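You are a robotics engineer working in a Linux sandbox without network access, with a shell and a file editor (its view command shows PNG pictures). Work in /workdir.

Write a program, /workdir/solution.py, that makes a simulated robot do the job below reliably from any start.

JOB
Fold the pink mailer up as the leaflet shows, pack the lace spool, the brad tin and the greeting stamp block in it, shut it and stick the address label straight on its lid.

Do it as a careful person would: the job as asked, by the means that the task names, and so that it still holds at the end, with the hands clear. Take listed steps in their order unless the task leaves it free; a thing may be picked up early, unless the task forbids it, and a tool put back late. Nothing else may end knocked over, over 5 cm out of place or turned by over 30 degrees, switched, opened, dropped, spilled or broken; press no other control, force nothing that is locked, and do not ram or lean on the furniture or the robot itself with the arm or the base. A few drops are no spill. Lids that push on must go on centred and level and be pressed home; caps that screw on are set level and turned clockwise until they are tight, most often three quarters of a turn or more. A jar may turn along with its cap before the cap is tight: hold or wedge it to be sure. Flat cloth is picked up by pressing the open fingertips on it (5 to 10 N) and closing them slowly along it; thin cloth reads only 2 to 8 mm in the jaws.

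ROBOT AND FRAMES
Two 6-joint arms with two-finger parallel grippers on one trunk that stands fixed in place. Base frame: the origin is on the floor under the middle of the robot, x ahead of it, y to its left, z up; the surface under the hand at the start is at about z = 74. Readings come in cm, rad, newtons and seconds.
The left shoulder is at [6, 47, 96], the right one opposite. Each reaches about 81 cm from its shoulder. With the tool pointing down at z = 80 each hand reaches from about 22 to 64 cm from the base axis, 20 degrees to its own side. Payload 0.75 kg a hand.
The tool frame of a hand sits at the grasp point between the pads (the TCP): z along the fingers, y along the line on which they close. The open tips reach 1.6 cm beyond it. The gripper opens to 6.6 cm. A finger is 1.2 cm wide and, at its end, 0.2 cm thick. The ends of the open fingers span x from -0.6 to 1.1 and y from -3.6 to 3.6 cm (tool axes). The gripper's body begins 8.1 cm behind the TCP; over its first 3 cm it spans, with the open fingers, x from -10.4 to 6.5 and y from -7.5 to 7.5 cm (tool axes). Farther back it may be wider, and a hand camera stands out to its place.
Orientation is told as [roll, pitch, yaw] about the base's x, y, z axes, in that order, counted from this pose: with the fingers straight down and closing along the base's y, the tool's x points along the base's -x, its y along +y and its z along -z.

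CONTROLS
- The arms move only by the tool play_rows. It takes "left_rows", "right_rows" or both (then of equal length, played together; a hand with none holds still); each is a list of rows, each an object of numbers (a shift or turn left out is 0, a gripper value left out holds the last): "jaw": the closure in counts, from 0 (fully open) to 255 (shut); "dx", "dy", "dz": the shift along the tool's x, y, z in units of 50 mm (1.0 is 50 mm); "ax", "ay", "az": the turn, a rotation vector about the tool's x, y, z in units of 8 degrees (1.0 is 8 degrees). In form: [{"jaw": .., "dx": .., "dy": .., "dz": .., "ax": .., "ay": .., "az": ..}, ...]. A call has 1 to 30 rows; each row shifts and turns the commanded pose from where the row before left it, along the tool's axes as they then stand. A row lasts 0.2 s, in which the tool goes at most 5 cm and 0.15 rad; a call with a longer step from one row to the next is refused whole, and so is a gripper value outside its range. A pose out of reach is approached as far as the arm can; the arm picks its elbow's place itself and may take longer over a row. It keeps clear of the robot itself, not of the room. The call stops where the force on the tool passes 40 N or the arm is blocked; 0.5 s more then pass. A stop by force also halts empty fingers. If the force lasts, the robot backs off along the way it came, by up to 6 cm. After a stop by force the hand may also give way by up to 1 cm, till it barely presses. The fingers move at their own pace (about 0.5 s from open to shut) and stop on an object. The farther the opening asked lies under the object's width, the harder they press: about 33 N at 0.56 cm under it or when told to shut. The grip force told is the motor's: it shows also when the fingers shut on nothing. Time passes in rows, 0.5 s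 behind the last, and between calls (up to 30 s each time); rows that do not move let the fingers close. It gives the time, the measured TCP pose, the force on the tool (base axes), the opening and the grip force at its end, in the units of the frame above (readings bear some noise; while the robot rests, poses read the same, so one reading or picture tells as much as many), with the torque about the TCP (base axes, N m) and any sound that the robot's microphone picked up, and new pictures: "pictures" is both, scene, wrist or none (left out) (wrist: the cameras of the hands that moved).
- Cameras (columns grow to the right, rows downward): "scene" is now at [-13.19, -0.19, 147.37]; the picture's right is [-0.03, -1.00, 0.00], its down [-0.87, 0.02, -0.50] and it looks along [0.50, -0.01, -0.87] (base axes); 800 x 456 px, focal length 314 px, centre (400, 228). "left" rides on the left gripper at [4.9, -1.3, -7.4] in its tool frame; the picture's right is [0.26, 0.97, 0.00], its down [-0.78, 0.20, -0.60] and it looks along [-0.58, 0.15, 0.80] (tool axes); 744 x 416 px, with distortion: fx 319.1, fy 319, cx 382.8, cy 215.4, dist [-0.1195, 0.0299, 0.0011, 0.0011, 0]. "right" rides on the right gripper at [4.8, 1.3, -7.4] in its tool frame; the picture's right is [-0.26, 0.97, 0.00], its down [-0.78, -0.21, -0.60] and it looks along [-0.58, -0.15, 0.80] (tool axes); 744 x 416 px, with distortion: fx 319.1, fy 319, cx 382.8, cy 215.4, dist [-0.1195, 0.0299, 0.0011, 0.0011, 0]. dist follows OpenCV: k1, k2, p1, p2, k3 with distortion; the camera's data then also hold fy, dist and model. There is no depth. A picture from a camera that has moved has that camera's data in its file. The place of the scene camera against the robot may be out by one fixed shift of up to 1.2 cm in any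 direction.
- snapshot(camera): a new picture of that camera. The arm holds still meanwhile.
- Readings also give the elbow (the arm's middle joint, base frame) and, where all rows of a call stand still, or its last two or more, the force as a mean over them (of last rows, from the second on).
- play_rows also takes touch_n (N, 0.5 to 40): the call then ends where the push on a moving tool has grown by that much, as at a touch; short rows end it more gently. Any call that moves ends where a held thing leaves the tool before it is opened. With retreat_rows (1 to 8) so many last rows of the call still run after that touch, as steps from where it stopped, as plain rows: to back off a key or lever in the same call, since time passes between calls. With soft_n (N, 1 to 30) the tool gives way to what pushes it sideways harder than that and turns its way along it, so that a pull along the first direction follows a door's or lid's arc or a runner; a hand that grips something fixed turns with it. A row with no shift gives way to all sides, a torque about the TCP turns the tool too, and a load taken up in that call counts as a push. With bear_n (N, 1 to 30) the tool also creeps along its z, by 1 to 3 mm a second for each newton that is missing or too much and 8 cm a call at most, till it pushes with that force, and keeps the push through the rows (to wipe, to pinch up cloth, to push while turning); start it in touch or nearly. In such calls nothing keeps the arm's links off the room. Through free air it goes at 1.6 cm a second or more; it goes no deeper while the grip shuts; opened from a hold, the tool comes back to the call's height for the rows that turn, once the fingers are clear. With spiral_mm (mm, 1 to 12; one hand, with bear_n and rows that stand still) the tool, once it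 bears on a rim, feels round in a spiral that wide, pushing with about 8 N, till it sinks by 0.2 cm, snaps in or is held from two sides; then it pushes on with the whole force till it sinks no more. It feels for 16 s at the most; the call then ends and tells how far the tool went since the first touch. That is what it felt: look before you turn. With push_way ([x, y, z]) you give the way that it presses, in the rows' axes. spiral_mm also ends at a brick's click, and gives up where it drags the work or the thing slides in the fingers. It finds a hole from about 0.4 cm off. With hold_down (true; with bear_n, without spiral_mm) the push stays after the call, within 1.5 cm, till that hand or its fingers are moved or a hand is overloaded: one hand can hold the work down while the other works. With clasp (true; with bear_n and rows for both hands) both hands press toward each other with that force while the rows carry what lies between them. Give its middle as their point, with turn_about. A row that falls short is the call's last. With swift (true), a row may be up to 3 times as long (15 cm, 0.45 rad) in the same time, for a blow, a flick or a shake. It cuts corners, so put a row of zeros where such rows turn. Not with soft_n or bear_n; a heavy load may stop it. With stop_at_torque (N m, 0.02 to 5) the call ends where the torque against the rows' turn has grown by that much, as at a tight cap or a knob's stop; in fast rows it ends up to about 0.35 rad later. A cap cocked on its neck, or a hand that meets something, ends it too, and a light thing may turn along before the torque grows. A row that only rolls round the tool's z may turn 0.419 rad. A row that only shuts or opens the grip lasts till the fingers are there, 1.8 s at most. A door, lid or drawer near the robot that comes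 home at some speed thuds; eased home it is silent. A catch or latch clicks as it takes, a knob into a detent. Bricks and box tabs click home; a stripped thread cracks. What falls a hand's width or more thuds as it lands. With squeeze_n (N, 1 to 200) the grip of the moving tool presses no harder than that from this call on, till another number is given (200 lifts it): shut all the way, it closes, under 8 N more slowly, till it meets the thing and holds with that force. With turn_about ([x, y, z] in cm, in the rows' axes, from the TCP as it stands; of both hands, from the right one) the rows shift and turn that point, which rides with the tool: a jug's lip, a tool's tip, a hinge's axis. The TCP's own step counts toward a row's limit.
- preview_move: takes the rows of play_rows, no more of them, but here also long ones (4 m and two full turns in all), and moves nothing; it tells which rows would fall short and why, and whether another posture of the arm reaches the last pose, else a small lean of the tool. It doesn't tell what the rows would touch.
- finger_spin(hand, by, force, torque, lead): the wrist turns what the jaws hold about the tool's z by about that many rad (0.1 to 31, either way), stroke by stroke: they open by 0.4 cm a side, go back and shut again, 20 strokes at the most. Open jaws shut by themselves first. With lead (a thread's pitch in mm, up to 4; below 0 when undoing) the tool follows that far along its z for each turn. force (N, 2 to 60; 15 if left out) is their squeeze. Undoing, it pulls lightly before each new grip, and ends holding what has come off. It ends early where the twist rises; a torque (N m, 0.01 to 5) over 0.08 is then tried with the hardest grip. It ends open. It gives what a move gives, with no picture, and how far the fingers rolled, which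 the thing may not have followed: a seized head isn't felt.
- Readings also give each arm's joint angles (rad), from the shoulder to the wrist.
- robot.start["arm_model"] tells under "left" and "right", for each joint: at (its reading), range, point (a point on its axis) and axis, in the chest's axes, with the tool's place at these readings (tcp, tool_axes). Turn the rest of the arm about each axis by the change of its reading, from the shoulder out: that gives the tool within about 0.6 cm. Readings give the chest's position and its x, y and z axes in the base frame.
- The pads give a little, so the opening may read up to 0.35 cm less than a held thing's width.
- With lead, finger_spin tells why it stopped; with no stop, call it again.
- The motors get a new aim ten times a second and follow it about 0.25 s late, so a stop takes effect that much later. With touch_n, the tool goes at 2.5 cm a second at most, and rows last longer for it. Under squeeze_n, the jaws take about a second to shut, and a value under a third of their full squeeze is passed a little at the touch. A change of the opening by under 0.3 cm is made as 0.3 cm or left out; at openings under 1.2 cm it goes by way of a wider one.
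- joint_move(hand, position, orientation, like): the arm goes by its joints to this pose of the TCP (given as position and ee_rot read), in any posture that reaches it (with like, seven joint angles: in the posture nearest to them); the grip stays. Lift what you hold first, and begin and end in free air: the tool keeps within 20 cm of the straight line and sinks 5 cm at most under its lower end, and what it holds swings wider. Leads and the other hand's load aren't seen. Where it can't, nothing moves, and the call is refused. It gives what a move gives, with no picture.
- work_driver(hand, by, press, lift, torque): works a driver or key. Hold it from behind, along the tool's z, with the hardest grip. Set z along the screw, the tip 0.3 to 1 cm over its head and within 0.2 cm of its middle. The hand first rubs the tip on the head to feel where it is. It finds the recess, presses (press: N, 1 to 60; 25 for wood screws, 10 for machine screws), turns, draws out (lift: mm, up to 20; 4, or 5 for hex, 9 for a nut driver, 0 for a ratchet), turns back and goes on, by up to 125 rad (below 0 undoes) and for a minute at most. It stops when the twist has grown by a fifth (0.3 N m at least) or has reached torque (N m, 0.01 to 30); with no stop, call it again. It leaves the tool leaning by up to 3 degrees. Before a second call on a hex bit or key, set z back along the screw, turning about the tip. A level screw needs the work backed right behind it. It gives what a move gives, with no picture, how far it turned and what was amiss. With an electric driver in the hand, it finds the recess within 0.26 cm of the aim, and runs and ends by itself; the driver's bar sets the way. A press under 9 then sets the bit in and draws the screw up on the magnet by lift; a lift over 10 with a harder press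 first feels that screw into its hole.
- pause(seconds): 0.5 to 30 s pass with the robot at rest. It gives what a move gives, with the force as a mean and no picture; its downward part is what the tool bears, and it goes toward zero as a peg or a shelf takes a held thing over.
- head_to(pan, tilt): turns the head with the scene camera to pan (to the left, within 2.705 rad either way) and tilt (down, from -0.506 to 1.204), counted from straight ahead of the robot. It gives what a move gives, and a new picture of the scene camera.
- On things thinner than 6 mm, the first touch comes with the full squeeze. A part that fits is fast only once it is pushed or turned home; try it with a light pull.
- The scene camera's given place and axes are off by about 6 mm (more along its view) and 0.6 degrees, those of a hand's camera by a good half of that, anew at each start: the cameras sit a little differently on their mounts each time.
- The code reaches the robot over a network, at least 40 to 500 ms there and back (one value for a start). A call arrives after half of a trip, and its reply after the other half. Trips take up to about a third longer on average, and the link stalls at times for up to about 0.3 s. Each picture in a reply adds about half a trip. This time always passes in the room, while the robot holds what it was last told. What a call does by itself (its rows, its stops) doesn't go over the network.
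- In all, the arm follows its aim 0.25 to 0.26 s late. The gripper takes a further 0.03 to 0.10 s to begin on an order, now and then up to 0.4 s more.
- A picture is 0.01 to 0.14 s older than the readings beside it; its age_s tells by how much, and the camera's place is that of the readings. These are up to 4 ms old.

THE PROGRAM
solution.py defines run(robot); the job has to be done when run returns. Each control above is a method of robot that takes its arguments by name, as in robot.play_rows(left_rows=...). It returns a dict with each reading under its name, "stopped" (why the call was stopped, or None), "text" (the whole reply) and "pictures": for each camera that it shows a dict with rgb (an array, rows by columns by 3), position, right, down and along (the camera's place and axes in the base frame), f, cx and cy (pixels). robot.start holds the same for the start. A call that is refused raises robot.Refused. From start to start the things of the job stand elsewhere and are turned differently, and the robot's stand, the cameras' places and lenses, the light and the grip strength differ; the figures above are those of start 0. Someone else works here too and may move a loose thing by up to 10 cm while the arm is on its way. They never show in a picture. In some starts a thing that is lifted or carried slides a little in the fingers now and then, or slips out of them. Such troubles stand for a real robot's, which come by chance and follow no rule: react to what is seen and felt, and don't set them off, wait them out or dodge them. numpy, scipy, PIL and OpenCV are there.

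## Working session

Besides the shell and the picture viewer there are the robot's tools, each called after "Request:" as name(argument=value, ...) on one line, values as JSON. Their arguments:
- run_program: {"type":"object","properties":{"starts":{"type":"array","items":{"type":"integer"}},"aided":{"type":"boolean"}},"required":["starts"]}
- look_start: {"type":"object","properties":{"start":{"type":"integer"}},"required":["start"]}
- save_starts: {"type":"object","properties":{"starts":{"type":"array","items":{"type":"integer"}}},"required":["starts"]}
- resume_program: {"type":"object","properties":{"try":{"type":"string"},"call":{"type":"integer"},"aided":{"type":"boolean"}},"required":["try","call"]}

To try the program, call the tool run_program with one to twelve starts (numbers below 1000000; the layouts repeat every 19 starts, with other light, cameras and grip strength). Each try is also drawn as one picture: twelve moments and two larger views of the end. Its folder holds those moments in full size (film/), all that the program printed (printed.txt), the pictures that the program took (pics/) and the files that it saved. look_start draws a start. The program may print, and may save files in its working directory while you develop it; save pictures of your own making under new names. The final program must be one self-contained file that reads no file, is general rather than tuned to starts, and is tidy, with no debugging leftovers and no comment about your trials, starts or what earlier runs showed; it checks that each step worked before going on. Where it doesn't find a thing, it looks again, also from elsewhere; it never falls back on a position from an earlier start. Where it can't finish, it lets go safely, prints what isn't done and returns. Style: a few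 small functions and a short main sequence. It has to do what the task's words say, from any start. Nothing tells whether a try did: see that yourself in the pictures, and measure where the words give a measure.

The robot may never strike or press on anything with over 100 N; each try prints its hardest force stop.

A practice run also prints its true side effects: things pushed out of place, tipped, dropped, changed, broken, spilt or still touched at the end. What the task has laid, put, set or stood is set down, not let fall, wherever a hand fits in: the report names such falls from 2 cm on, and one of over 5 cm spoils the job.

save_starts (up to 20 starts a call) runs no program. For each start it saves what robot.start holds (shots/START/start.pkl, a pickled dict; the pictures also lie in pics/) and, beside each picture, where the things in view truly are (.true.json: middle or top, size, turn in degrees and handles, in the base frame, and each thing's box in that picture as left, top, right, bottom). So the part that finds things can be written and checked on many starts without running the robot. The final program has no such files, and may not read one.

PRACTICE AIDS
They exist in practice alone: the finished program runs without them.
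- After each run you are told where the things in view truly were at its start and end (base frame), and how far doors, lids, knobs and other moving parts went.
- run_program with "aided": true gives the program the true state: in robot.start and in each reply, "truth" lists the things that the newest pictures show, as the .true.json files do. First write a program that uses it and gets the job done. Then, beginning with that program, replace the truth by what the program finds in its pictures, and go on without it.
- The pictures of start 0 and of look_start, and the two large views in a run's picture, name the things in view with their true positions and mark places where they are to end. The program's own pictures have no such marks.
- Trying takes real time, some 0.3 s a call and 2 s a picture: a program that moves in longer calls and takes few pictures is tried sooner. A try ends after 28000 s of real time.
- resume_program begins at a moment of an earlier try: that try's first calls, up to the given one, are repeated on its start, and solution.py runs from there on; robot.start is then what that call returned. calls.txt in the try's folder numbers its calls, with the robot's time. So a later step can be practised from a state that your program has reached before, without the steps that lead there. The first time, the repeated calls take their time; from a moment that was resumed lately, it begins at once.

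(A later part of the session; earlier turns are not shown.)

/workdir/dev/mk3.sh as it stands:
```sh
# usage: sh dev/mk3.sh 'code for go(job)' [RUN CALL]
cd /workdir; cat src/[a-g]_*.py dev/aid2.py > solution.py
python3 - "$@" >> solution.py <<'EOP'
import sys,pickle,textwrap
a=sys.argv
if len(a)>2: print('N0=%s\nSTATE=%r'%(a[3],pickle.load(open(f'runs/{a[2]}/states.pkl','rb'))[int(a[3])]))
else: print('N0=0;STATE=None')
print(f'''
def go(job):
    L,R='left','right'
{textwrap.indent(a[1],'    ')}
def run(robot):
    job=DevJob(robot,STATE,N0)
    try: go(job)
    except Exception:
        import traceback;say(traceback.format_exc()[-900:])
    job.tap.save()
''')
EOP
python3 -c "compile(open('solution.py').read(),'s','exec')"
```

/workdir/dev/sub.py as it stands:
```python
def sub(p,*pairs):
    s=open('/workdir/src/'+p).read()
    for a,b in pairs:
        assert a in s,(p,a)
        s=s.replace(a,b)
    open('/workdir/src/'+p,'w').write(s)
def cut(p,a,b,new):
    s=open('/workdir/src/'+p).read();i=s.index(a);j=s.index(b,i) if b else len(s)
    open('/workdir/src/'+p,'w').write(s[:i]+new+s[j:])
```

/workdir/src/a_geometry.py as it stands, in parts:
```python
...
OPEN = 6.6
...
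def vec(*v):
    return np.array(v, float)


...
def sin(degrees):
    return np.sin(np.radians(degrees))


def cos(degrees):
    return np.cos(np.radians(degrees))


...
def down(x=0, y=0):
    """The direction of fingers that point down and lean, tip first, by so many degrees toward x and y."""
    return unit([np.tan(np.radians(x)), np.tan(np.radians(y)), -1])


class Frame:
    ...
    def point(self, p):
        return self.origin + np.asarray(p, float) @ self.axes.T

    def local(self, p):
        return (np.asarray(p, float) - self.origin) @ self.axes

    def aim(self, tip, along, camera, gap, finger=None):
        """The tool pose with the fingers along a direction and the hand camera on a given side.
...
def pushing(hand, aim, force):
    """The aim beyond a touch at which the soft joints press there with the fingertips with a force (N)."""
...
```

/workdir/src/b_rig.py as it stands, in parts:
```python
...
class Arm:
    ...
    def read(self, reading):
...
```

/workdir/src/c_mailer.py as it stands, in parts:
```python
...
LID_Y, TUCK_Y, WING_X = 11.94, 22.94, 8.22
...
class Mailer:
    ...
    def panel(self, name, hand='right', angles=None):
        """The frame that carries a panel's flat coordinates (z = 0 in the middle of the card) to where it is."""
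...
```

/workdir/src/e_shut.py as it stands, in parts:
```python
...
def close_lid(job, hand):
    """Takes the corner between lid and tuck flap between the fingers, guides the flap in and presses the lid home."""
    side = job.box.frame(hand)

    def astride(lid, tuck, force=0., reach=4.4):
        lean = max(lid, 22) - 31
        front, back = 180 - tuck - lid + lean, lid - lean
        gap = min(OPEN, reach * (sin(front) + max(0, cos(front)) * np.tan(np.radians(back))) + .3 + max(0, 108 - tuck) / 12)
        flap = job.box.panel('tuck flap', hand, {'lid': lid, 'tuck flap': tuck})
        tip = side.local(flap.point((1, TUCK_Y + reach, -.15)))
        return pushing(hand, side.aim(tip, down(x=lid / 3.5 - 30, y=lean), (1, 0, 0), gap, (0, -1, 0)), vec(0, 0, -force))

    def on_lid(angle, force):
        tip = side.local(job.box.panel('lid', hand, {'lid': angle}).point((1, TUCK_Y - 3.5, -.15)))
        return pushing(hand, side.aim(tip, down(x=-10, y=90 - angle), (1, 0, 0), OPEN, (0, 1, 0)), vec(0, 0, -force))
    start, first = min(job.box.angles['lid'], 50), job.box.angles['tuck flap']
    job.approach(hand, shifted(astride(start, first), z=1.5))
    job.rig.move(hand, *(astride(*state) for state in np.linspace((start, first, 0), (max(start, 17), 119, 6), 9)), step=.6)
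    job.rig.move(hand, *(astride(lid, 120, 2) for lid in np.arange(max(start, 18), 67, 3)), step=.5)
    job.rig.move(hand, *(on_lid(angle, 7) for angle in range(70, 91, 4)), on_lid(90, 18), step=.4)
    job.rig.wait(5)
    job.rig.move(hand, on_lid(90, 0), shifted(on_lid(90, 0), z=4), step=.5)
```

```bash
cd /workdir && cat src/c_mailer.py src/e_pack.py src/e_tag.py src/d_things.py; cat dev/aid2.py; cat /tmp/c.sh /tmp/s.sh /tmp/b.sh /tmp/f.sh
```

```text
# ---------------------------------------------------------------- the mailer

CARD = .3
HALF_WIDTH, HALF_DEPTH, WALL = 9.33, 5.65, 6.33
EAR_X, EAR, SIDE_END, TOP_END, INNER_END = 9.0, 5.26, 15.65, 16.3, 22.45
LID_Y, TUCK_Y, WING_X = 11.94, 22.94, 8.22

Panel = namedtuple('Panel', 'parent pivot axis outline')


def blank_panels():
    """The blank lying flat, x to the right and y toward the lid. Angles count toward the shut box."""
    def mirrored(half):
        return half + [(-x, y) for x, y in reversed(half)]

    def both_ends(half):
        return half + [(x, -y) for x, y in reversed(half)]

    panels = {
        'base': Panel(None, (0, 0), (1, 0), mirrored([(HALF_WIDTH, -HALF_DEPTH), (HALF_WIDTH, HALF_DEPTH)])),
        'front wall': Panel('base', (0, -HALF_DEPTH), (-1, 0), mirrored([(EAR_X, -11.98), (EAR_X, -HALF_DEPTH)])),
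        'back wall': Panel('base', (0, HALF_DEPTH), (1, 0), mirrored([(EAR_X, HALF_DEPTH), (EAR_X, LID_Y)])),
        'lid': Panel('back wall', (0, LID_Y), (1, 0), mirrored([(WING_X, LID_Y), (WING_X, TUCK_Y)])),
        'tuck flap': Panel('lid', (0, TUCK_Y), (1, 0),
                           mirrored([(7.75, TUCK_Y), (7.75, 26.6), (7.2, 28), (5.75, 28.57)]))}
    ear = [(EAR_X, 5.9), (EAR_X + EAR, 5.9), (EAR_X + EAR, 10.17), (11.63, 11.66), (EAR_X, 11.66)]
    wing = [(WING_X, 12.2), (10.58, 13.04), (12.51, 15.09), (13.6, 16.9), (13.6, 20.37), (WING_X, 22.25)]
    for hand, s in SIGN.items():
        for name, parent, x, outline in (
                ('front ear', 'front wall', EAR_X, [(x, -y) for x, y in reversed(ear)]),
                ('back ear', 'back wall', EAR_X, ear),
                ('outer wall', 'base', HALF_WIDTH, both_ends([(HALF_WIDTH, -5.65), (SIDE_END, -5.65)])),
                ('wall top', hand + ' outer wall', SIDE_END, both_ends([(SIDE_END, -5.4), (TOP_END, -5.4)])),
                ('inner wall', hand + ' wall top', TOP_END, both_ends([(TOP_END, -5.4), (INNER_END, -5.11)])),
                ('lid wing', 'lid', WING_X, wing)):
            panels[f'{hand} {name}'] = Panel(parent, (s * x, 0), (0, -s), [(s * u, y) for u, y in outline][::s])
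    return panels


PANELS = blank_panels()


def along_outline(outline, step=.5):
    """Evenly spread points on a closed outline, each with a neighbour a little farther on."""
    pairs = []
    for a, b in zip(np.array(outline, float), np.roll(outline, -1, 0)):
        n = max(1, int(np.linalg.norm(b - a) / step))
        pairs += [(a + (b - a) * t, a + (b - a) * (t + .1 / n)) for t in (np.arange(n) + .5) / n]
    return np.array(pairs)


CORNERS = {name: np.array(panel.outline, float) for name, panel in PANELS.items()}
RIMS = {name: along_outline(panel.outline) for name, panel in PANELS.items()}


class Mailer:
    """Where the mailer lies and how far each crease is folded (degrees)."""

    def __init__(self, x, y, yaw):
        self.place = vec(x, y, yaw)
        self.angles = {name: 0. for name in PANELS if name != 'base'}

    def frame(self, hand='right'):
        """The floor of the box on the table, with x toward the side of that hand."""
        return Frame([*self.place[:2], TABLE], rot_z(np.radians(self.place[2])) * [SIGN[hand], 1, 1])

    def panel(self, name, hand='right', angles=None):
        """The frame that carries a panel's flat coordinates (z = 0 in the middle of the card) to where it is."""
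        angles = {**self.angles, **(angles or {})}
        origin, axes = np.zeros(3), np.eye(3)
        while name != 'base':
            pivot = vec(*PANELS[name].pivot, 0)
            fold = turn(vec(*PANELS[name].axis, 0) * np.radians(angles[name]))
            origin, axes, name = pivot + fold @ (origin - pivot), fold @ axes, PANELS[name].parent
        floor = self.frame()
        return Frame(floor.point(origin + [0, 0, CARD / 2]), floor.axes @ axes * [SIGN[hand], 1, 1])

    def faces(self, shapes, eye):
        """Flat points of each panel, carried onto its face that is turned to an eye."""
        frames = {name: self.panel(name) for name in shapes}
        return [frame.point((0, 0, np.copysign(CARD / 2, frame.local(eye)[2]))) + shapes[name] @ frame.axes[:, :2].T
                for name, frame in frames.items()]

    def changed(self, names, change):
        """A copy with a change added to the place and to the named angles."""
        box = Mailer(*self.place + change[:3])
        box.angles = {**self.angles, **{name: self.angles[name] + by for name, by in zip(names, change[3:])}}
        return box


# ---------------------------------------------------------------- packing

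Item = namedtuple('Item', 'size berth lean')
ITEMS = {'stamp block': Item((4.4, 2.4, 1.7), (0, -2.1), 5),
         'brad tin': Item((4, 4, 1.7), (3.5, 1.4), 19),
         'lace spool': Item((4.2, 4.2, 1.7), (-3.5, 1.4), 19)}
LABEL_SIZE = 6, 8.5
GRIP_HEIGHT = .45


def clearance(aim, blocks):
    """The distance between a hand and the nearest of some blocks (frame, middle, size)."""
    points = aim.p + np.vstack(hand_parts(aim.gap)) @ aim.R.T
    beyond = [abs(frame.local(points) - middle) - np.divide(size, 2) for frame, middle, size in blocks]
    return min((np.linalg.norm(np.maximum(b, 0), axis=1) + np.minimum(b.max(1), 0)).min() for b in beyond)


def obstacles(job, but):
    """The robot's deck, the feeder with its label, the mailer's panels, and the things to be packed."""
    feeder = level(job.things['label'])
    return [(BASE, (-2, 0, 78), (40, 200, 10.6)), (feeder, (0, 4.05, -4), (12, 11.8, 8)), (feeder, (0, 0, 0), (*LABEL_SIZE, .4)),
            *((job.box.panel(name), (*(c.min(0) + c.max(0)) / 2, 0), (*np.ptp(c, axis=0), CARD))
              for name, c in CORNERS.items() if name != 'base'),
            *((level(job.things[name]), (0, 0, .85), ITEMS[name].size) for name in ITEMS if name != but and name in job.things)]


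def item_grip(place, name, gap=0):
    return level(place).aim((0, 0, GRIP_HEIGHT), down(y=ITEMS[name].lean), (0, 1, 0), gap)


def best_grip(job, hand, name, like=None):
    """The way to take a thing that leaves the hand most room."""
    *place, yaw = job.things[name]
    width, depth, _ = ITEMS[name].size
    aims = [item_grip((*place, yaw + spin), name, width + 2) for spin in range(0, 360, 15 if depth == width else 180)]
    blocks, arm = obstacles(job, name), job.rig.arms[hand]
    aims = [aim for aim in aims if arm.joints(aim) is not None and arm.joints(shifted(aim, z=11)) is not None]
    require(aims, f'the {name} is out of reach')
    if like:
        return max(aims, key=lambda aim: np.trace(aim.R.T @ like.R))
    return max(aims, key=lambda aim: min(clearance(aim, blocks), 1.5) - .1 * abs(arm.joints(aim)[5]))


def holds(job, hand, name):
    return abs(job.rig.arms[hand].gap - ITEMS[name].size[0] + .1) < .6


def pick(job, hand, name):
    """Looks at a thing once more from just above, takes it by its sides and lifts it."""
    aim = best_grip(job, hand, name)
    job.travel(hand, shifted(aim, z=7)._replace(gap=OPEN))
    if job.glance(hand, name, job.things[name], 2):
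        aim = best_grip(job, hand, name, aim)
    job.rig.move(hand, shifted(aim, z=3), free=True)
    require(job.rig.move(hand, aim, step=.5, touch_n=25), f'the fingers do not get round the {name}')
    job.rig.grip(hand, 0, squeeze=15)
    require(holds(job, hand, name), f'the fingers missed the {name}')
    job.taken_from[hand] = job.rig.arms[hand].aim
    job.rig.move(hand, shifted(job.taken_from[hand], z=11))


def stow(job, hand, name):
    """Sets the thing in the hand down on its place in the box."""
    floor, width, berth = job.box.frame(), ITEMS[name].size[0], ITEMS[name].berth

    def at(x, y, z, gap=0):
        return item_grip((*floor.point((x, y, z)), job.box.place[2]), name, gap)
    gate = SIGN[hand] * 26, -2, 12
    job.travel(hand, at(*gate))
    if holds(job, hand, name):
        job.watch()
        job.rig.move(hand, at(*berth, 9), at(*berth, 1.2))
        job.rig.move(hand, at(*berth, .1), step=.3)
    held = holds(job, hand, name)
    del job.taken_from[hand]
    job.rig.grip(hand, width + 1)
    job.rig.move(hand, raised(hand, job.rig.arms[hand].aim, 9), at(*gate, width + 1))
    require(held, f'the {name} has slipped from the fingers')
    job.things[name] = vec(*floor.point((*berth, CARD)), job.box.place[2])


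# ---------------------------------------------------------------- the label

BITE, PITCH, LID_TOP = 1.3, 42, 6.45


def label_grip(frame, gap=0, y=0, z=0):
    """The aim for fingers that hold the near end of a label by its faces."""
    return frame.aim((0, y + BITE - LABEL_SIZE[1] / 2, z), (0, cos(PITCH), -sin(PITCH)), (-1, 0, 0), gap)


def label_place(box):
    """Where the leaflet shows the label on the lid."""
    return level((*box.frame().point((2, 0, LID_TOP)), box.place[2]))


def take_label(job, hand):
    """Pinches the end that overhangs the feeder and peels the label off."""
    label = level(job.things['label'])
    job.travel(hand, drawn_back(label_grip(label, 3, z=.2), 3.5))
    job.rig.move(hand, label_grip(label, 3, z=.2), step=.6)
    job.rig.move(hand, *(label_grip(label, 3 - 3 * t, z=.2 + .6 * t) for t in np.linspace(.2, 1, 5)))
    job.rig.grip(hand, 0)
    peeled = label_grip(label, y=-1, z=2.5)
    job.rig.move(hand, peeled, raised(hand, peeled, 15), step=.5)
    require(not job.glance(hand, 'label', job.things['label'], 1), 'the label has stayed on the feeder')
    job.taken_from[hand] = label_grip(label, z=.8)
    job.holding.add(hand)


def presser(job, x, y, z=0):
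    return label_place(job.box).aim((x, y, z), down(x=-25, y=-10), (1, 0, 0), 0)


def press_label(job, hand, x, y):
    touch = presser(job, x, y)
    job.rig.move(hand, shifted(touch, z=1.5), touch, pushing(hand, touch, vec(0, 0, -7)), step=.6)


def see_label(job, hand, frame):
    """Where the label lies in a frame over the box (x, y, yaw), as a hand sees it from above."""
    for lean, camera in ((-15, 0), (0, 1, 0)), ((-18, -5), (1, 0, 0)):
        job.travel(hand, viewpoint(level((*frame.origin, job.box.place[2])), lean, camera, 14))
        seen = spot(job.view(hand), 'label', frame, 2.5)
        if seen is not None:
            return vec(*seen[:2], wrap(seen[2], 360))
    raise Failed('the label is not where it should be')


def lay_label(job, hand):
    """Sets the far end of the label on the lid, lowers the rest, and lets go while the other hand holds it down."""
    other, free, hang = OTHER[hand], LABEL_SIZE[1] - BITE, PITCH + 3
    lid = label_place(job.box)

    def at(angle, z=0., back=0., gap=0):
        radius = np.interp(angle, (8, hang), (free - .3, free))
        return label_grip(lid, gap, free - radius * cos(angle) - back, radius * sin(angle) + z)
    job.travel(hand, at(hang, z=2))
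    job.watch()
    middle = lid.point(vec(0, 1 - cos(hang), sin(hang)) * LABEL_SIZE[1] / 2 + (0, 0, 2))
    x, y, yaw = see_label(job, other, Frame(middle, lid.axes @ turn((-np.radians(hang), 0, 0))))
    job.note(vec(x, y, yaw))
    axes = lid.axes @ rot_z(-np.radians(yaw))
    lid = Frame(lid.origin - axes @ vec(x, 0, 0), axes)
    job.travel(other, presser(job, 7, 3, 6))
    job.rig.move(hand, at(hang, z=2), *map(at, np.linspace(hang, 8, 10)), step=.5)
    press_label(job, other, 0, 2.8)
    job.rig.grip(hand, 1)
    job.holding.clear()
    del job.taken_from[hand]
    job.rig.move(hand, at(8, .5, 3, 1), step=.5)
    job.rig.move(hand, at(8, 8, 3, 1))
    unpin(job, other)


def rub_label(job, hand):
    """Presses the label on all over."""
    for x, y in ((0, .5), (0, -2.7), (2, -3.2), (-2, -3.2), (-2, 0), (2, 0), (2, 3.2), (-2, 3.2)):
        press_label(job, hand, x, y)
        job.rig.move(hand, presser(job, x, y), presser(job, x, y, 1.5), step=.8)


# ---------------------------------------------------------------- seeing the small things

def ring(radius, n=12):
    return radius * np.exp(2j * np.pi * np.arange(n) / n)


def patch(width, *rows):
    return (np.linspace(-width / 2, width / 2, 15)[:, None] + 1j * vec(*rows)).ravel()


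def oblong(width, depth):
    return np.array([complex(x * width, y * depth) / 2 for x, y in ((1, -1), (1, 1), (-1, 1), (-1, -1))])


Look = namedtuple('Look', 'bottom height outline yaws ink plain contrast')
LOOKS = {'lace spool': Look(74.5, 1.7, ring(2.1, 40), [0], ring(.25), ring(1.2), (.45, 9)),
         'brad tin': Look(74.5, 1.7, ring(1.95, 40), [0], ring(.25), ring(1.45), (-.03, .3)),
         'stamp block': Look(74.5, 1.7, oblong(4.4, 2.4), range(0, 180, 6), patch(3.2, -.2, 0, .2), patch(3.6, -.9, .9), (.2, 9)),
         'label': Look(82, 0, oblong(6, 8.5), range(0, 360, 4), patch(3.8, -2.9, -2.2), patch(3.8, -1.3, 2.6), (.12, 9))}


def spot(view, name, ground, span):
    """Looks for the top of a thing within span cm of the origin of a frame that it lies in. Gives (x, y, yaw) there, or None."""
    look, half = LOOKS[name], span + 6.5
    x, y = np.mgrid[-half:half:.1, -half:half:.1]
    pixels = np.float32(view.pixels(ground.point(np.dstack([x, y, 0 * x + look.height]))))
    flat, clear = cv2.remap(view.rgb, pixels, None, cv2.INTER_LINEAR), sample(view.clear, pixels) > .5
    light, slope = cv2.GaussianBlur(np.log(flat + 10), (0, 0), 1).mean(2), -squared_slope(flat, 1).conj() * clear
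    rim, onward = (along_outline(np.column_stack([look.outline.real, look.outline.imag]), .35) @ [1, 1j]).T
    normals = -np.exp(-2j * np.angle(onward - rim))

    def under(image, points):
        at = (points + half * (1 + 1j)) * 10 + .5 + .5j
        return image[at.real.astype(int), at.imag.astype(int)]

    def shade(points):
        return np.average(under(light, points), 1, under(clear, points) + 1e-6)

    def best(centre, reach, step, yaws, softness):
        edges, trials = slope / (abs(slope) + softness ** 2), []
        places = centre + np.mgrid[-reach:reach:step, -reach:reach:step].reshape(2, -1).T @ [[1], [1j]]
        for yaw in yaws:
            spin = np.exp(1j * np.radians(yaw))
            contrast = shade(places + look.plain * spin) - shade(places + look.ink * spin)
            score = (under(edges, places + rim * spin) @ normals / spin ** 2).real / len(rim)
            score -= 3 * abs(contrast - np.clip(contrast, *look.contrast))
            trials.append((score.max(), places[score.argmax(), 0], yaw))
        return max(trials, key=lambda trial: trial[0])
    _, centre, yaw = best(0, span, .2, look.yaws, .04)
    _, centre, yaw = best(centre, .3, .04, yaw + np.arange(-4, 4.1, .5) * (len(look.yaws) > 1), .12)
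    return vec(centre.real, centre.imag, yaw) if best(centre, .05, .05, [yaw], .03)[0] > .68 else None


import pickle, os
np.set_printoptions(precision=2,suppress=True,linewidth=170)
LOG=open('out.txt','w')
def say(*a): print(*a,file=LOG,flush=True)
def tidy(t):
    import re
    return re.sub(r'-0(?![.\d])','0',re.sub(r' +',' ',t).replace('[ ','[').replace('. ',' ').replace(' ]',']').replace('.]',']')).replace('travel.travel','tr')
def short(n): return ''.join(w[0] for w in n.split())
class Tap:
    """logs calls and stores the job's state after each"""
    def __init__(s,robot,n=0): s._r=robot;s.start=robot.start;s.Refused=robot.Refused;s.n=n;s.states={};s.job=None;s.log=[];s.last='';s.ang={};s.shown={};s.b0=0;s.things={}
    def see(s,r):
        out=''
        for t in r.get('truth',[]):
            n={'greeting stamp block':'stamp block','address label':'label'}.get(t['name'],t['name'])
            if n in('stamp block','brad tin','lace spool','label'):
                v=vec(*t['centre'][:2],t['centre'][2]-t['size'][2]/2,t['yaw'])
                if n not in s.things or abs(v-s.things[n])@[1,1,1,.05]>.25: out+=f" {n.split()[-1]}{v.round(1)}t{t['tilt']:.0f}"
                s.things[n]=v
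        return out
    def keep(s):
        if s.job: s.states[s.n]=pickle.dumps(dict(arms={h:{**a.__dict__,'aim':tuple(a.aim)} for h,a in s.job.rig.arms.items()},box=s.job.box.__dict__,ang=s.ang,things=s.things,job={k:({h:tuple(a) for h,a in v.items()} if k=='taken_from' else v) for k,v in s.job.__dict__.items() if k not in('rig','box','tap','pinned')}))
    def save(s):
        s.keep();pickle.dump(s.states,open('states.pkl','wb'));pickle.dump(s.log,open('log.pkl','wb'));pickle.dump(LOOKED,open('looks.pkl','wb'))
    def __getattr__(s,name):
        def f(**k):
            import traceback
            r=getattr(s._r,name)(**k);s.n+=1;job=s.job
            if name=='snapshot':
                s.shot=r;s.keep();return r
            st=[f.name for f in traceback.extract_stack()[:-1] if f.name not in('play','move','run','f','<module>','<lambda>','carry_out','go','_run_code')][-2:]
            out=f'{s.n} '+'.'.join(st)
            for h in HANDS:
                a=job.rig.arms[h];a.read(r)
                if h+'_rows' in k:
                    p,R=a.true_pose();F=job.box.frame(h)
                    out+=f' {h[0]} {F.local(p+R@[.25,0,1.6]).round(1)} e{((p-a.aim.p)@F.axes).round(1)} F{(a.force@F.axes).round(0)} w{a.gap:.1f}'+(f'/{r[h+"_finger_force"]:.0f}' if r.get(h+'_finger_force',0)>3 and a.gap>.3 else '')
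            for t in r.get('truth',[]):
                if 'now' in t: s.ang[t['name'][12:]]=t['now']
                if t['name']=='pink mailer': s.ang['box']=[*t['centre'][:2],t['yaw'],t['tilt']]
            mv=s.see(r)
            an=' '.join(f'{short(n)}={v:.0f}' for n,v in s.ang.items() if n!='box' and abs(v-getattr(s,'shown',{}).get(n,0))>1.5)
            s.shown={**getattr(s,'shown',{}),**{n:v for n,v in s.ang.items() if n!='box' and abs(v-getattr(s,'shown',{}).get(n,0))>1.5}}
            b=np.array(s.ang.get('box',[0]*4))
            if abs(b-getattr(s,'b0',0)).dot([1,1,.3,.3])>.4: an+=f' box{b.round(1)}';s.b0=b
            snd=[l for l in r['text'].split('\n') if 'sound' in l or 'hear' in l or 'click' in l or 'out of reach' in l]
            say(tidy(out),'|',tidy(an+mv),(r['stopped'] or '')[:80],*r.get('hits',[]),*snd)
            s.log.append(dict(r=r,n=s.n,ang=dict(s.ang),told={h:a.told for h,a in job.rig.arms.items()},hands=[h for h in HANDS if h+'_rows' in k]))
            if (r['stopped'] and 'left the tool' not in r['stopped']) or 'out of reach' in r['text']:
                for h in HANDS:
                    if h+'_rows' in k or r['stopped']: job.rig.arms[h].stop()
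            s.keep();return r
        return f
LOOKED=[]
class DevJob(Job):
    def __init__(s,robot,state=None,n=0):
        s.tap=Tap(robot,n);Job.__init__(s,s.tap);s.tap.job=s;s.retries=0
        if state:
            st=pickle.loads(state);s.box.__dict__=st['box'];s.tap.ang=st['ang'];s.tap.things=st['things'];s.__dict__.update(st['job']);s.taken_from={h:Aim(*a) for h,a in s.taken_from.items()};s.holding=set(s.holding)
            for h in HANDS: s.rig.arms[h].__dict__={**st['arms'][h],'aim':Aim(*st['arms'][h]['aim'])}
        s.tap.see(robot.start)
    def view(s,hand):
        v=Job.view(s,hand);pic=dict(s.tap.shot['pictures'][hand]);pic['rgb']=cv2.imencode('.jpg',pic['rgb'],[1,97])[1]
        LOOKED.append(dict(n=s.tap.n,hand=hand,pic=pic,arms={h:{**a.__dict__,'aim':None} for h,a in s.rig.arms.items()},box=pickle.dumps(s.box.__dict__),unsure=dict(s.unsure),ang=dict(s.tap.ang),things=dict(s.tap.things)))
        s.views=(getattr(s,'_v',[])+[v]);s._v=s.views;del s.views;return v
    def look(s):
        s._v=[];big=[n for n,v in s.unsure.items() if v>3]
        try: return Job.look(s)
        finally:
            T=s.tap.ang;e=''
            if 'box' in T: e=f"{(s.box.place-T['box'][:3]).round(1)} "+' '.join(f'{short(n)}={v:.0f}/{T.get(n,0):.0f}' for n,v in s.box.angles.items() if n in big or abs(v-T.get(n,0))>(1 if n=='back wall' else 8))
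            else: e=f'{s.box.place.round(1)} '+' '.join(f'{short(n)}={s.box.angles[n]:.0f}' for n in big)
            say(f'  {s.tap.n} look',''.join(v.arm.hand[0] for v in s._v),f'a{agreement(s._v,s.box):.2f}',tidy(e));s._v=[]
    def glance(s,hand,name,near,span):
        r=Job.glance(s,hand,name,near,span);s._v=[]
        say(f'  {s.tap.n} glance',name,r and tidy(str((s.things[name]-s.tap.things.get(name,0)).round(1))));return r
    def note(s,*a): say('  note',*a)
_keep=Tap.keep
def keep(s):
    v=s.job.__dict__.pop('_v',[]) if s.job else [];_keep(s)
    if s.job: s.job._v=v
Tap.keep=keep
def fine(job,n=5):
    """splits moves into short calls, for the log"""
    play=job.rig.play
    def p(paths,**k):
        if k.get('free') or len(paths)>1: return play(paths,**k)
        (h,P),=paths.items();return all([play({h:P[i:i+n]},**k) for i in range(0,len(P),n)])
    job.rig.play=p
_print=print
def steps(job,a=0,b=99):
    global print
    def print(*x,**k):
        _print(*x,**k)
        if not k: _print('!!',*x,file=LOG,flush=True)
    for k,step in list(enumerate(STEPS))[a:b]:
        job.tap.keep();say(f'== {k} {step[0]} from call {job.tap.n}')
        if not carry_out(job,*step): print('NOT DONE',step[0]);return
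    say(f'== end at call {job.tap.n}')
# compact summary: troubles, stops, big estimation errors, end state
cd /workdir; for d in "$@"; do echo "#### $d"; python3 - $d <<'P'
import sys,re,os
d=sys.argv[1];step='';lines=open(d+'/out.txt').read().split('\n');notes=[]
for l in lines:
    if l.startswith('=='): step=l.split()[1]; last=l
    elif l.startswith('!!') or 'Error' in l or l.startswith('  File'): print(f'[{step}@{n}]',l[:140])
    elif l.startswith('  note'): notes.append(l[7:])
    elif l[:1].isdigit():
        n=l.split()[0]
        if ('stopped' in l and 'held thing' not in l) or 'reach' in l: print(f'[{step}]',re.sub(r'stopped in row|the force on the tool passed its limit at','',l)[:170])
    elif ' look ' in l:
        m=re.search(r'a(\d\.\d+) \[([^\]]*)\]',l);e=[abs(float(x)) for x in m[2].split()]
        bad=[x for x in re.findall(r'(\w+)=(-?\d+)/(-?\d+)',l) if abs(int(x[1])-int(x[2]))>(2 if x[0]=='bw' else 20)]
        bad=[b for b in bad if not(b[0] in('low','l','bw','tf') and int(b[2])>84)]
        if float(m[1])<.7 or (e[0]<20 and (max(e[:2])>1 or e[2]>2.5 or bad)):
            key=(step,tuple(b[0] for b in bad))
            if key!=globals().get('lk'): print(f'[{step}]',l[:120])
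            lk=key
print(last,notes)
P
done
# summary of a run: steps, looks, troubles
cd /workdir; for d in ${@:-$(ls -dt runs/*_start* | head -1)}; do echo $d; grep -E "^(==|!!|  |Trace|[A-Za-z]*Error)|stopped|reach" $d/out.txt | cut -c1-170; done
cd /workdir; d=$(ls -dt runs/*_start* | head -1); [ -n "$1" ] && d=runs/$1; echo $d; grep -v -E "^[0-9]+ (tr |travel.restate|[a-z_.]*wait).*\| *$" $d/out.txt | sed -E "s/ (spool|tin|block)\[[^]]*\]t[0-4]\b//g" | cut -c1-200 | tail -n ${2:-200}
sh /tmp/b.sh $1 | sed -E 's/ [a-z_.<>]*close_lid[a-z_.<>]*//; s/stopped in row.*held thing.*/LEFT/; s/ l \[2[0-9][^w]*w6.[56]//; s/ (lwt|rwt|liw|riw|lfe|rfe|lbe|rbe|low|row)=[0-9/]*//g' | grep -v "^  File\|^    \|^Trace"
```

```bash
cd /workdir && sh /tmp/f.sh 086_start34 | head -60; cat /tmp/q2.py
```

```text
runs/086_start34
  439 look lr a0.85 [-0.1 0.3 0.7] rlw=116/103
440 travel.p r [0.8 5.4 22.5] e[-0.2 0 0.4] F[6 -7 -2] w6.6 | fw=90 llw=103 rlw=103 bw=90 tf=53 box[38.7 -0.4 -89 0] 
  441 look l a0.80 [0 0.4 1.7] rlw=114/103
442 travel.p r [0.9 5.3 20.9] e[-0.1 0 0] F[-1 3 1] w6.6 |  
443 r [1 4.5 18.9] e[0 0 0.2] F[-4 6 1] w6.6 | l=3 tf=67 
444 r [1 3 17] e[-0.1 -0.1 0.6] F[-6 7 2] w6.6 | l=8 tf=85 
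445 r [1 1.7 15.2] e[-0.2 -0.1 1] F[-4 5 2] w5.3 | l=14 tf=104 
446 r [0.9 0.9 13.3] e[-0.4 -0.4 0.7] F[2 -4 10] w4.8/10 | l=23 tf=115 box[39 -0.2 -89 0] 
447 r [0.7 0.5 13.2] e[-0.4 -0.1 0.9] F[-5 4 3] w4.7 | l=28 tf=111 
448 r [0.7 -0.4 12.3] e[-0.4 -0.2 0.8] F[-6 4 2] w4.7 | l=36 
449 r [0.8 -1.1 11.5] e[-0.3 -0.2 0.7] F[-5 4 2] w4.8 | l=43 
450 r [0.8 -1.6 10.5] e[-0.3 -0.2 0.6] F[-2 1 0] w4.8 | l=50 
451 r [0.7 -2.2 9.1] e[-0.4 -0.4 0.1] F[2 -1 4] w4.8 | l=62 tf=106 box[39.4 -0.1 -89 0] 
452 r [0.8 -2.4 8.1] e[-0.3 -0.3 0.2] F[-1 0 3] w4.7 | l=68 
453 r [0.8 -2.5 7.9] e[-0.3 -0.2 0.4] F[-2 -1 6] w4.7 |  
454 r [1.2 -3.3 8.1] e[-0.1 0.3 0.8] F[-1 2 -2] w6.5 | fw=88 l=62 box[38 -0.3 -89 0] 
455 r [1.3 -4.6 7.5] e[-0.2 0.2 0.6] F[2 -2 4] w6.6 | l=70 tf=102 box[37.1 -0.4 -89 0] 
456 r [1.3 -5 6.9] e[-0.2 0.2 0.4] F[0 -1 5] w6.6 | l=81 tf=97 
457 r [1.3 -5.1 6.3] e[-0.1 0.2 0.3] F[3 -2 2] w6.6 | l=90 tf=89 
458 r [1.3 -5.1 6.6] e[-0.3 0.4 1.2] F[2 -2 15] w6.5 |  
459 r [1.3 -5.1 6.5] e[-0.8 0.7 2.4] F[-1 1 24] w6.5 | fw=89 
461 r [1.2 -5.1 6.7] e[0 0.2 0.5] F[0 -1 -2] w6.6 |  
462 r [1 -5.1 8.7] e[0 0 0.2] F[-1 0 -3] w6.6 |  
463 r [1.1 -5.2 10.7] e[0.1 0 0.1] F[-1 0 -4] w6.6 |  
464 travel.p r [22 -1.1 19] e[0.2 -0.3 0] F[0 1 3] w6.6 |  
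  466 look lr a0.96 [-0.1 0.2 0.3] bw=89/91 l=87/91 tf=81/88 rlw=116/103
  469 look lr a0.94 [-0.2 0.2 0.2] bw=89/91 llw=90/103 rlw=90/103
exec(open('dev/dry.py').read())
for pl in ((38.5,0,-90),(40.3,2,-83),(39.8,1,-87),(36.7,-2,-90)):
    job=DryJob(pl);job.height=22;job.box.angles.update({'back wall':90,'tuck flap':53});job.park(*HANDS);job.rig.rec.clear()
    try: close_lid(job,'right')
    except Failed as e: print(e)
    print(pl,tight(job,3,15))
```

```bash
cd /workdir && python3 - <<'E'
exec(open('dev/sub.py').read())
sub('e_shut.py',
("""        gap = min(OPEN, reach * (sin(front) + max(0, cos(front)) * np.tan(np.radians(back))) + .3 + max(0, 108 - tuck) / 12)
""","""        play = np.interp(lid, (25, 45), (.3, -.25)) + max(0, 108 - tuck) / 12
        gap = min(OPEN, reach * (sin(front) + max(0, cos(front)) * np.tan(np.radians(back))) + play)
"""),
("""        tip = side.local(job.box.panel('lid', hand, {'lid': angle}).point((1, TUCK_Y - 3.5, -.15)))
        return pushing(hand, side.aim(tip, down(x=-10, y=90 - angle), (1, 0, 0), OPEN, (0, 1, 0)), vec(0, 0, -force))
""","""        tip = side.local(job.box.panel('lid', hand, {'lid': angle}).point((1, TUCK_Y - 4, -.15)))
        lean, gap = np.interp(angle, (66, 76), (30, 0)), np.interp(angle, (68, 80), (4.2, OPEN))
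        return pushing(hand, side.aim(tip, down(x=-10, y=lean), (1, 0, 0), gap, (0, 1, 0)), vec(0, 0, -force))
"""),
("on_lid(angle, 7) for angle in range(70, 91, 4)","on_lid(angle, 7) for angle in range(68, 91, 2)"))
E
python3 /tmp/q2.py; sh dev/mk3.sh 'fine(job);shut_lid(job);job.rig.wait(20);job.look()' 084_start34 437
```

```text
(38.5, 0, -90) 
(40.3, 2, -83) close_lid:r -0.7cm j1:10;
(39.8, 1, -87) close_lid:r 1.3cm;
(36.7, -2, -90) 
```

Request:
resume_program(try="084_start34", call=437, aided=true)

```text
start 34: the program ran to its end; ended at 1039 s after 39 calls; force stops 0; side effects: none; picture: runs/087_start34/film.png
truly, at the start (base frame, cm): pink mailer middle [31.2, -8.0, 74.1], turned -115.0 degrees; lace spool middle [33.9, 35.7, 75.3], turned 78.0 degrees; pink mailer inside top [31.6, -8.2, 74.3], turned -115.0 degrees; brad tin middle [32.0, 26.5, 75.3], turned -102.0 degrees; greeting stamp block middle [37.8, 30.1, 75.3], turned -102.0 degrees; address label middle [44.5, 28.7, 82.0], turned -102.0 degrees; label feeder middle [48.5, 27.9, 78.2], turned -102.0 degrees; brown project board middle [42.5, 29.1, 74.2], turned -102.0 degrees; brick chimney middle [45.5, 41.5, 75.7], turned -82.0 degrees; pink mailer left front ear middle [28.1, 6.1, 74.1], turned to -0.0 degrees (shut 90.0, open 0.0); pink mailer left outer wall middle [36.4, 3.4, 74.1], turned to -0.0 degrees (shut 90.0, open 0.0); pink mailer front wall middle [23.2, -4.3, 74.1], turned to 0.0 degrees (shut 90.0, open 0.0); pink mailer left wall top middle [37.9, 6.5, 74.1], turned to 0.0 degrees (shut 90.0, open 0.0); little street lamp middle [52.0, 43.0, 77.8], turned 90.0 degrees; pink mailer left inner wall middle [39.3, 9.7, 74.1], turned to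 0.0 degrees (shut 90.0, open 0.0); little shop counter middle [46.0, 49.5, 75.7], turned -85.0 degrees
truly, at the end (base frame, cm): address label middle [44.5, 28.7, 82.0], turned -102.0 degrees; pink mailer left wall top middle [39.2, 8.7, 80.5], turned to 81.3 degrees (shut 90.0, open 0.0); pink mailer right wall top middle [39.6, -9.3, 80.5], turned to 81.8 degrees (shut 90.0, open 0.0); label feeder middle [48.5, 27.9, 78.2], turned -102.0 degrees; pink mailer left outer wall middle [39.2, 9.0, 77.3], turned to 89.6 degrees (shut 90.0, open 0.0); pink mailer right outer wall middle [39.6, -9.7, 77.3], turned to 89.6 degrees (shut 90.0, open 0.0); pink mailer left inner wall middle [39.2, 8.3, 77.5], turned to 98.0 degrees (shut 90.0, open 0.0); brown project board middle [42.5, 29.1, 74.2], turned -102.0 degrees; pink mailer right inner wall middle [39.6, -8.9, 77.4], turned to 97.4 degrees (shut 90.0, open 0.0); pink mailer left lid wing middle [39.4, 7.4, 78.0], turned to 103.0 degrees (shut 90.0, open 0.0); pink mailer right lid wing middle [39.7, -8.0, 77.9], turned to 102.8 degrees (shut 90.0, open 0.0); pink t-shirt middle [45.8, -40.4, 77.3], its own corners (two of the hem, then the upper outer ends) [[43.4, -43.3, 74.1], [44.4, -37.4, 74.1], [42.8, -31.5, 74.1], [50.4, -45.0, 74.1]], the middle of its top edge [47.2, -37.7, 80.0], 19% lying open; pink mailer lid middle [39.5, -0.3, 80.2], turned to 91.5 degrees (shut 90.0, open 0.0); brick chimney middle [45.5, 41.5, 75.7], turned -82.0 degrees; pink mailer front wall middle [33.7, -0.4, 77.3], turned to 89.4 degrees (shut 90.0, open 0.0); pink mailer tuck flap middle [34.0, -0.4, 77.2], turned to 88.1 degrees (shut 90.0, open 0.0)
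truly, parts that move: pink mailer left front ear turns from 90 (shut) to 0 (open) degrees: -0 at the start, -0 to 89.5 on the way, 89.5 at the end; pink mailer left outer wall turns from 90 (shut) to 0 (open) degrees: -0 at the start, -0 to 89.6 on the way, 89.6 at the end; pink mailer front wall turns from 90 (shut) to 0 (open) degrees: 0 at the start, 0 to 89.9 on the way, 89.4 at the end; pink mailer left wall top turns from 90 (shut) to 0 (open) degrees: 0 at the start, 0 to 81.3 on the way, 81.3 at the end; pink mailer left inner wall turns from 90 (shut) to 0 (open) degrees: 0 at the start, 0 to 98 on the way, 98 at the end; pink mailer left lid wing turns from 90 (shut) to 0 (open) degrees: 103.1 at the start, 103 to 103.1 on the way, 103 at the end; pink mailer right lid wing turns from 90 (shut) to 0 (open) degrees: 103 at the start, 102.8 to 103 on the way, 102.8 at the end; pink mailer right wall top turns from 90 (shut) to 0 (open) degrees: 81.8 at the start, 81.8 to 81.8 on the way, 81.8 at the end
```

```bash
cd /workdir; sh /tmp/f.sh 087_start34 | head -60
```

```text
runs/087_start34
  439 look lr a0.84 [-0.1 0.3 0.8] rlw=115/103
440 travel.p r [0.8 5.3 22.5] e[-0.2 0 0.4] F[5 -7 -2] w6.6 | fw=90 llw=103 rlw=103 bw=90 tf=53 box[38.7 -0.4 -89 0] 
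  441 look l a0.83 [-0.1 0.4 1.8] rlw=113/103
442 travel.p r [0.9 5.2 21.1] e[-0.1 -0.1 0.1] F[0 1 2] w6.6 |  
443 r [1.1 4.5 19] e[0 0 0.3] F[-6 8 1] w6.6 | l=3 tf=65 
444 r [1 2.9 17] e[-0.1 -0.1 0.5] F[-4 5 0] w6.6 | l=9 tf=85 
445 r [1.1 1.5 15] e[-0.2 -0.2 0.8] F[-5 6 2] w5.3 | l=12 tf=106 
446 r [0.8 0.8 13.1] e[-0.5 -0.5 0.6] F[2 -3 2] w4.6 | l=28 tf=114 box[39.4 -0.2 -89 0] LEFT
447 r [0.8 0.9 13.1] e[-0.5 -0.5 0.6] F[0 -1 5] w4.6 |  
448 r [0.8 0.7 13.2] e[-0.3 0.1 1] F[-6 6 2] w4.6 |  
449 r [0.9 -0.2 12.5] e[-0.2 0.1 1] F[-5 5 2] w4.6 | l=34 
450 r [0.8 -0.6 12.2] e[-0.3 0.5 1.5] F[0 1 1] w4.2 | l=40 tf=112 LEFT
451 r [0.8 -0.9 11.7] e[-0.3 0.2 1] F[-6 5 2] w4.2 | l=43 
452 r [0.8 -1.6 10.8] e[-0.3 0.1 1] F[-6 4 1] w4.2 | l=51 
453 r [0.8 -2 10.1] e[-0.3 0.2 1.2] F[0 1 2] w4.2 | l=56 tf=110 LEFT
454 r [0.8 -2.2 9.3] e[-0.3 -0.1 0.5] F[0 -1 5] w4.2 | l=62 tf=106 box[39.7 -0.1 -89 0] 
455 r [0.8 -2.2 9.1] e[-0.3 0.3 1.4] F[-1 0 2] w4.2 |  LEFT
456 r [0.9 -2.4 8.3] e[-0.2 0 0.5] F[-2 1 4] w4.2 | l=69 tf=104 
457 r [0.9 -2.5 7.9] e[-0.2 0 0.5] F[-1 1 2] w4.1 | l=72 
458 r [1.1 -2.7 8.1] e[-0.2 0.2 0.8] F[2 -1 -1] w4.1 | tf=102 
459 r [1.1 -3.1 7.8] e[-0.4 0.2 0.6] F[4 -2 3] w4.6 | l=76 tf=101 
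460 r [1.2 -3.4 7.7] e[-0.2 0.3 0.4] F[4 -3 2] w5.0 | l=79 tf=99 
461 r [1.3 -3.8 7.7] e[-0.1 0.3 0.5] F[1 0 3] w5.8 |  
462 r [1.3 -4.5 7.4] e[-0.1 0.2 0.6] F[-7 5 0] w6.6 | l=85 tf=95 box[39.4 -0.3 -89 0] 
463 r [1.4 -4.6 6.5] e[-0.1 0.3 0.9] F[4 -1 13] w6.6 | l=91 tf=88 
464 r [1.4 -4.6 6.5] e[-0.8 0.7 2.3] F[3 -2 22] w6.6 |  
466 r [0.9 -4.6 6.8] e[-0.3 0.1 0.6] F[-1 1 -2] w6.6 |  
467 r [0.9 -4.6 8.8] e[-0.1 0 0.3] F[0 0 -3] w6.6 |  
468 r [0.8 -4.6 11] e[-0.1 0 0.4] F[0 0 -3] w6.6 |  
469 travel.p r [0.9 -4.8 22.5] e[0 -0.2 0.5] F[0 1 -2] w6.6 |  
471 travel.p r [22 -0.9 18.8] e[0.1 0 -0.2] F[0 1 2] w6.6 |  
  473 look lr a0.88 [-0.2 0.3 0.5] bw=88/91 l=99/92 tf=60/88 rlw=115/103
  476 look lr a0.95 [-0.2 0.3 0.5] bw=89/91 llw=90/103 rlw=90/103
```

```bash
cd /workdir && cp src/e_shut.py /tmp/e_shut_087.py && python3 - <<'E'
exec(open('dev/sub.py').read())
sub('e_shut.py',
("""    def astride(lid, tuck, force=0., reach=4.4):
        lean = max(lid, 22) - 31
""","""    def astride(lid, tuck, force=0.):
        lean, reach = max(lid, 22) - 31, np.interp(tuck, (75, 110), (4.4, 5.4))
"""),
("(max(start, 17), 119, 6), 9)","(max(start, 17), 119, 4), 9)"),
("(4.2, OPEN))","(5.2, OPEN))"),("TUCK_Y - 4, -.15","TUCK_Y - 4.5, -.15"))
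E
python3 /tmp/q2.py; sh dev/mk3.sh 'fine(job);shut_lid(job);job.rig.wait(20);job.look()' 084_start34 437
```

```text
(38.5, 0, -90) 
(40.3, 2, -83) close_lid:r -0.7cm j1:10;
(39.8, 1, -87) close_lid:r 1.3cm;
(36.7, -2, -90) 
```

Request:
resume_program(try="084_start34", call=437, aided=true)

```text
start 34: the program ran to its end; ended at 1013 s after 33 calls; force stops 1, the hardest at 44 N; side effects: none; picture: runs/088_start34/film.png
truly, at the start (base frame, cm): pink mailer middle [31.2, -8.0, 74.1], turned -115.0 degrees; lace spool middle [33.9, 35.7, 75.3], turned 78.0 degrees; pink mailer inside top [31.6, -8.2, 74.3], turned -115.0 degrees; brad tin middle [32.0, 26.5, 75.3], turned -102.0 degrees; greeting stamp block middle [37.8, 30.1, 75.3], turned -102.0 degrees; address label middle [44.5, 28.7, 82.0], turned -102.0 degrees; label feeder middle [48.5, 27.9, 78.2], turned -102.0 degrees; brown project board middle [42.5, 29.1, 74.2], turned -102.0 degrees; brick chimney middle [45.5, 41.5, 75.7], turned -82.0 degrees; pink mailer left front ear middle [28.1, 6.1, 74.1], turned to -0.0 degrees (shut 90.0, open 0.0); pink mailer left outer wall middle [36.4, 3.4, 74.1], turned to -0.0 degrees (shut 90.0, open 0.0); pink mailer front wall middle [23.2, -4.3, 74.1], turned to 0.0 degrees (shut 90.0, open 0.0); pink mailer left wall top middle [37.9, 6.5, 74.1], turned to 0.0 degrees (shut 90.0, open 0.0); little street lamp middle [52.0, 43.0, 77.8], turned 90.0 degrees; pink mailer left inner wall middle [39.3, 9.7, 74.1], turned to 0.0 degrees (shut 90.0, open 0.0); little shop counter middle [46.0, 49.5, 75.7], turned -85.0 degrees
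truly, at the end (base frame, cm): pink mailer middle [34.4, -0.2, 74.1], turned -90.0 degrees; lace spool middle [36.0, 4.2, 75.1], turned -162.0 degrees; pink mailer inside top [34.8, -0.2, 74.3], turned -90.0 degrees; brad tin middle [36.6, -4.3, 75.1], turned 154.0 degrees; greeting stamp block middle [31.8, -0.2, 75.1], turned -92.0 degrees; address label middle [44.5, 28.7, 82.0], turned -102.0 degrees; pink mailer left lid wing middle [36.1, 7.5, 85.0], turned to 103.0 degrees (shut 90.0, open 0.0); pink mailer right lid wing middle [36.1, -7.9, 85.0], turned to 102.9 degrees (shut 90.0, open 0.0); pink mailer left wall top middle [34.4, 8.8, 80.5], turned to 81.3 degrees (shut 90.0, open 0.0); pink mailer right wall top middle [34.4, -9.2, 80.5], turned to 81.8 degrees (shut 90.0, open 0.0); label feeder middle [48.5, 27.9, 78.2], turned -102.0 degrees; pink mailer left outer wall middle [34.4, 9.1, 77.3], turned to 89.6 degrees (shut 90.0, open 0.0); brown project board middle [42.5, 29.1, 74.2], turned -102.0 degrees; pink mailer left inner wall middle [34.4, 8.4, 77.5], turned to 98.0 degrees (shut 90.0, open 0.0); pink mailer right outer wall middle [34.4, -9.6, 77.3], turned to 89.6 degrees (shut 90.0, open 0.0); pink mailer right inner wall middle [34.4, -8.8, 77.4], turned to 97.5 degrees (shut 90.0, open 0.0)
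truly, parts that move: pink mailer left front ear turns from 90 (shut) to 0 (open) degrees: -0 at the start, -0 to -0 on the way, -0 at the end; pink mailer left outer wall turns from 90 (shut) to 0 (open) degrees: -0 at the start, -0 to 89.6 on the way, 89.6 at the end; pink mailer front wall turns from 90 (shut) to 0 (open) degrees: 0 at the start, 0 to 89.9 on the way, 89.9 at the end; pink mailer left wall top turns from 90 (shut) to 0 (open) degrees: 0 at the start, 0 to 81.3 on the way, 81.3 at the end; pink mailer left inner wall turns from 90 (shut) to 0 (open) degrees: 0 at the start, 0 to 98 on the way, 98 at the end; pink mailer left lid wing turns from 90 (shut) to 0 (open) degrees: 103.1 at the start, 103 to 103.1 on the way, 103 at the end; pink mailer right lid wing turns from 90 (shut) to 0 (open) degrees: 103 at the start, 102.9 to 103 on the way, 102.9 at the end; pink mailer right wall top turns from 90 (shut) to 0 (open) degrees: 81.8 at the start, 81.8 to 81.8 on the way, 81.8 at the end
```

```bash
cd /workdir && sh /tmp/f.sh | head -40
```

```text
runs/088_start34
  439 look lr a0.84 [-0.1 0.3 0.8] rlw=115/103
440 travel.p r [0.7 5.3 22.5] e[-0.3 -0.1 0.4] F[5 -8 -2] w6.6 | fw=90 llw=103 rlw=103 bw=90 tf=53 box[38.7 -0.4 -89 0] 
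  441 look l a0.83 [-0.1 0.4 1.7] rlw=113/103
442 travel.p r [0.9 5.2 21] e[-0.1 -0.1 0] F[-1 2 2] w6.6 |  
443 r [1.1 4.6 19] e[0.1 0.1 0.3] F[-6 8 1] w6.6 | l=3 tf=66 
444 r [1.1 2.9 17.1] e[0 0.1 0.6] F[-5 8 1] w6.6 | l=9 tf=83 
445 r [1 1.5 14.9] e[-0.1 0.1 0.9] F[-5 6 2] w6.1 | l=14 tf=103 
446 r [0.7 1.2 13] e[-0.5 0 0.9] F[3 -2 7] w5.7/5 | l=19 tf=115 box[39.1 -0.1 -89 0] 
447 r [1 0.7 12.5] e[-0.1 0.3 1.2] F[-4 5 4] w5.9/9 | l=13 box[38.1 -0.3 -90 0] 
448 r [0.9 0.1 11.9] e[-0.2 0.4 1.4] F[-4 4 4] w5.8/13 | l=19 
449 r [0.9 -0.6 11.3] e[-0.2 0.4 1.6] F[-3 4 5] w5.7/18 | l=26 box[37.9 -0.2 -91 0] 
450 r [0.8 -1.2 10.6] e[-0.3 0.3 1.8] F[-1 1 8] w5.7/17 | l=32 
451 r [0.5 -1.5 9.6] e[-0.6 0.2 1.7] F[3 -3 16] w5.7/19 | l=40 box[38 0.1 -92 0] 
452 r [0.4 -1.8 8.7] e[-0.7 0.1 1.7] F[3 -3 17] w5.8/20 | l=48 
453 r [0.4 -1.8 8.5] e[-0.7 0.1 1.7] F[2 -1 17] w5.8/20 | l=50 box[38.1 0.3 -93 0] 
454 r [0.6 -1.7 9.3] e[-0.7 0.9 2.5] F[0 2 7] w5.7/20 | l=42 box[37.8 0.1 -93 0] 
455 r [0.7 -1.6 9.6] e[-0.7 1.5 2.7] F[4 0 16] w5.9/16 | l=38 
456 r [0.8 -1.5 9.9] e[-0.6 2 2.9] F[3 1 17] w6.1/17 | l=34 box[37.5 0 -92 0] 
457 r [0.9 -1.6 9.8] e[-0.5 2.1 2.7] F[2 3 16] w6.6/15 |  box[37.2 -0.1 -91 0] 
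458 r [1 -1.7 10.1] e[-0.4 2.5 3.3] F[-2 7 26] w6.6 | l=31 
459 r [0.9 -1.6 10] e[-0.4 2.7 4.4] F[7 0 39] w6.6 |  
460 r [0.9 -1.5 10] e[-1.1 3.2 5.9] F[2 -2 4] w6.6 | l=33 box[37 -0.1 -91 1] stopped in row 1 (right hand): the force on the tool passed its limit at 44 N (t
462 r [0.9 -1.6 10.1] e[0 1.3 2] F[4 -2 15] w6.6 | l=31 
463 r [0.8 -2 10.2] e[-0.1 2.1 3.1] F[2 1 7] w6.6 |  box[36.7 -0.1 -91 0] 
464 r [0.9 -3.6 10.6] e[-0.1 0.6 1] F[-1 2 0] w6.6 | l=27 box[34.9 -0.2 -91 0] 
465 r [1 -4 11] e[0 0.1 0.4] F[0 1 -3] w6.6 | l=24 tf=112 box[34.4 -0.2 -91 0] 
466 travel.p r [0.8 -4.5 22.5] e[-0.2 -0.3 0.5] F[-1 0 -2] w6.6 | l=18 tf=58 
468 travel.p r [22.1 -0.8 19] e[0.2 0 0] F[0 0 2] w6.6 |  
  470 look lr a0.88 [-0.1 0.3 0.6] l=18/18 tf=57/58 rlw=117/103
<run_path>.Failed: the lid springs back too far
```

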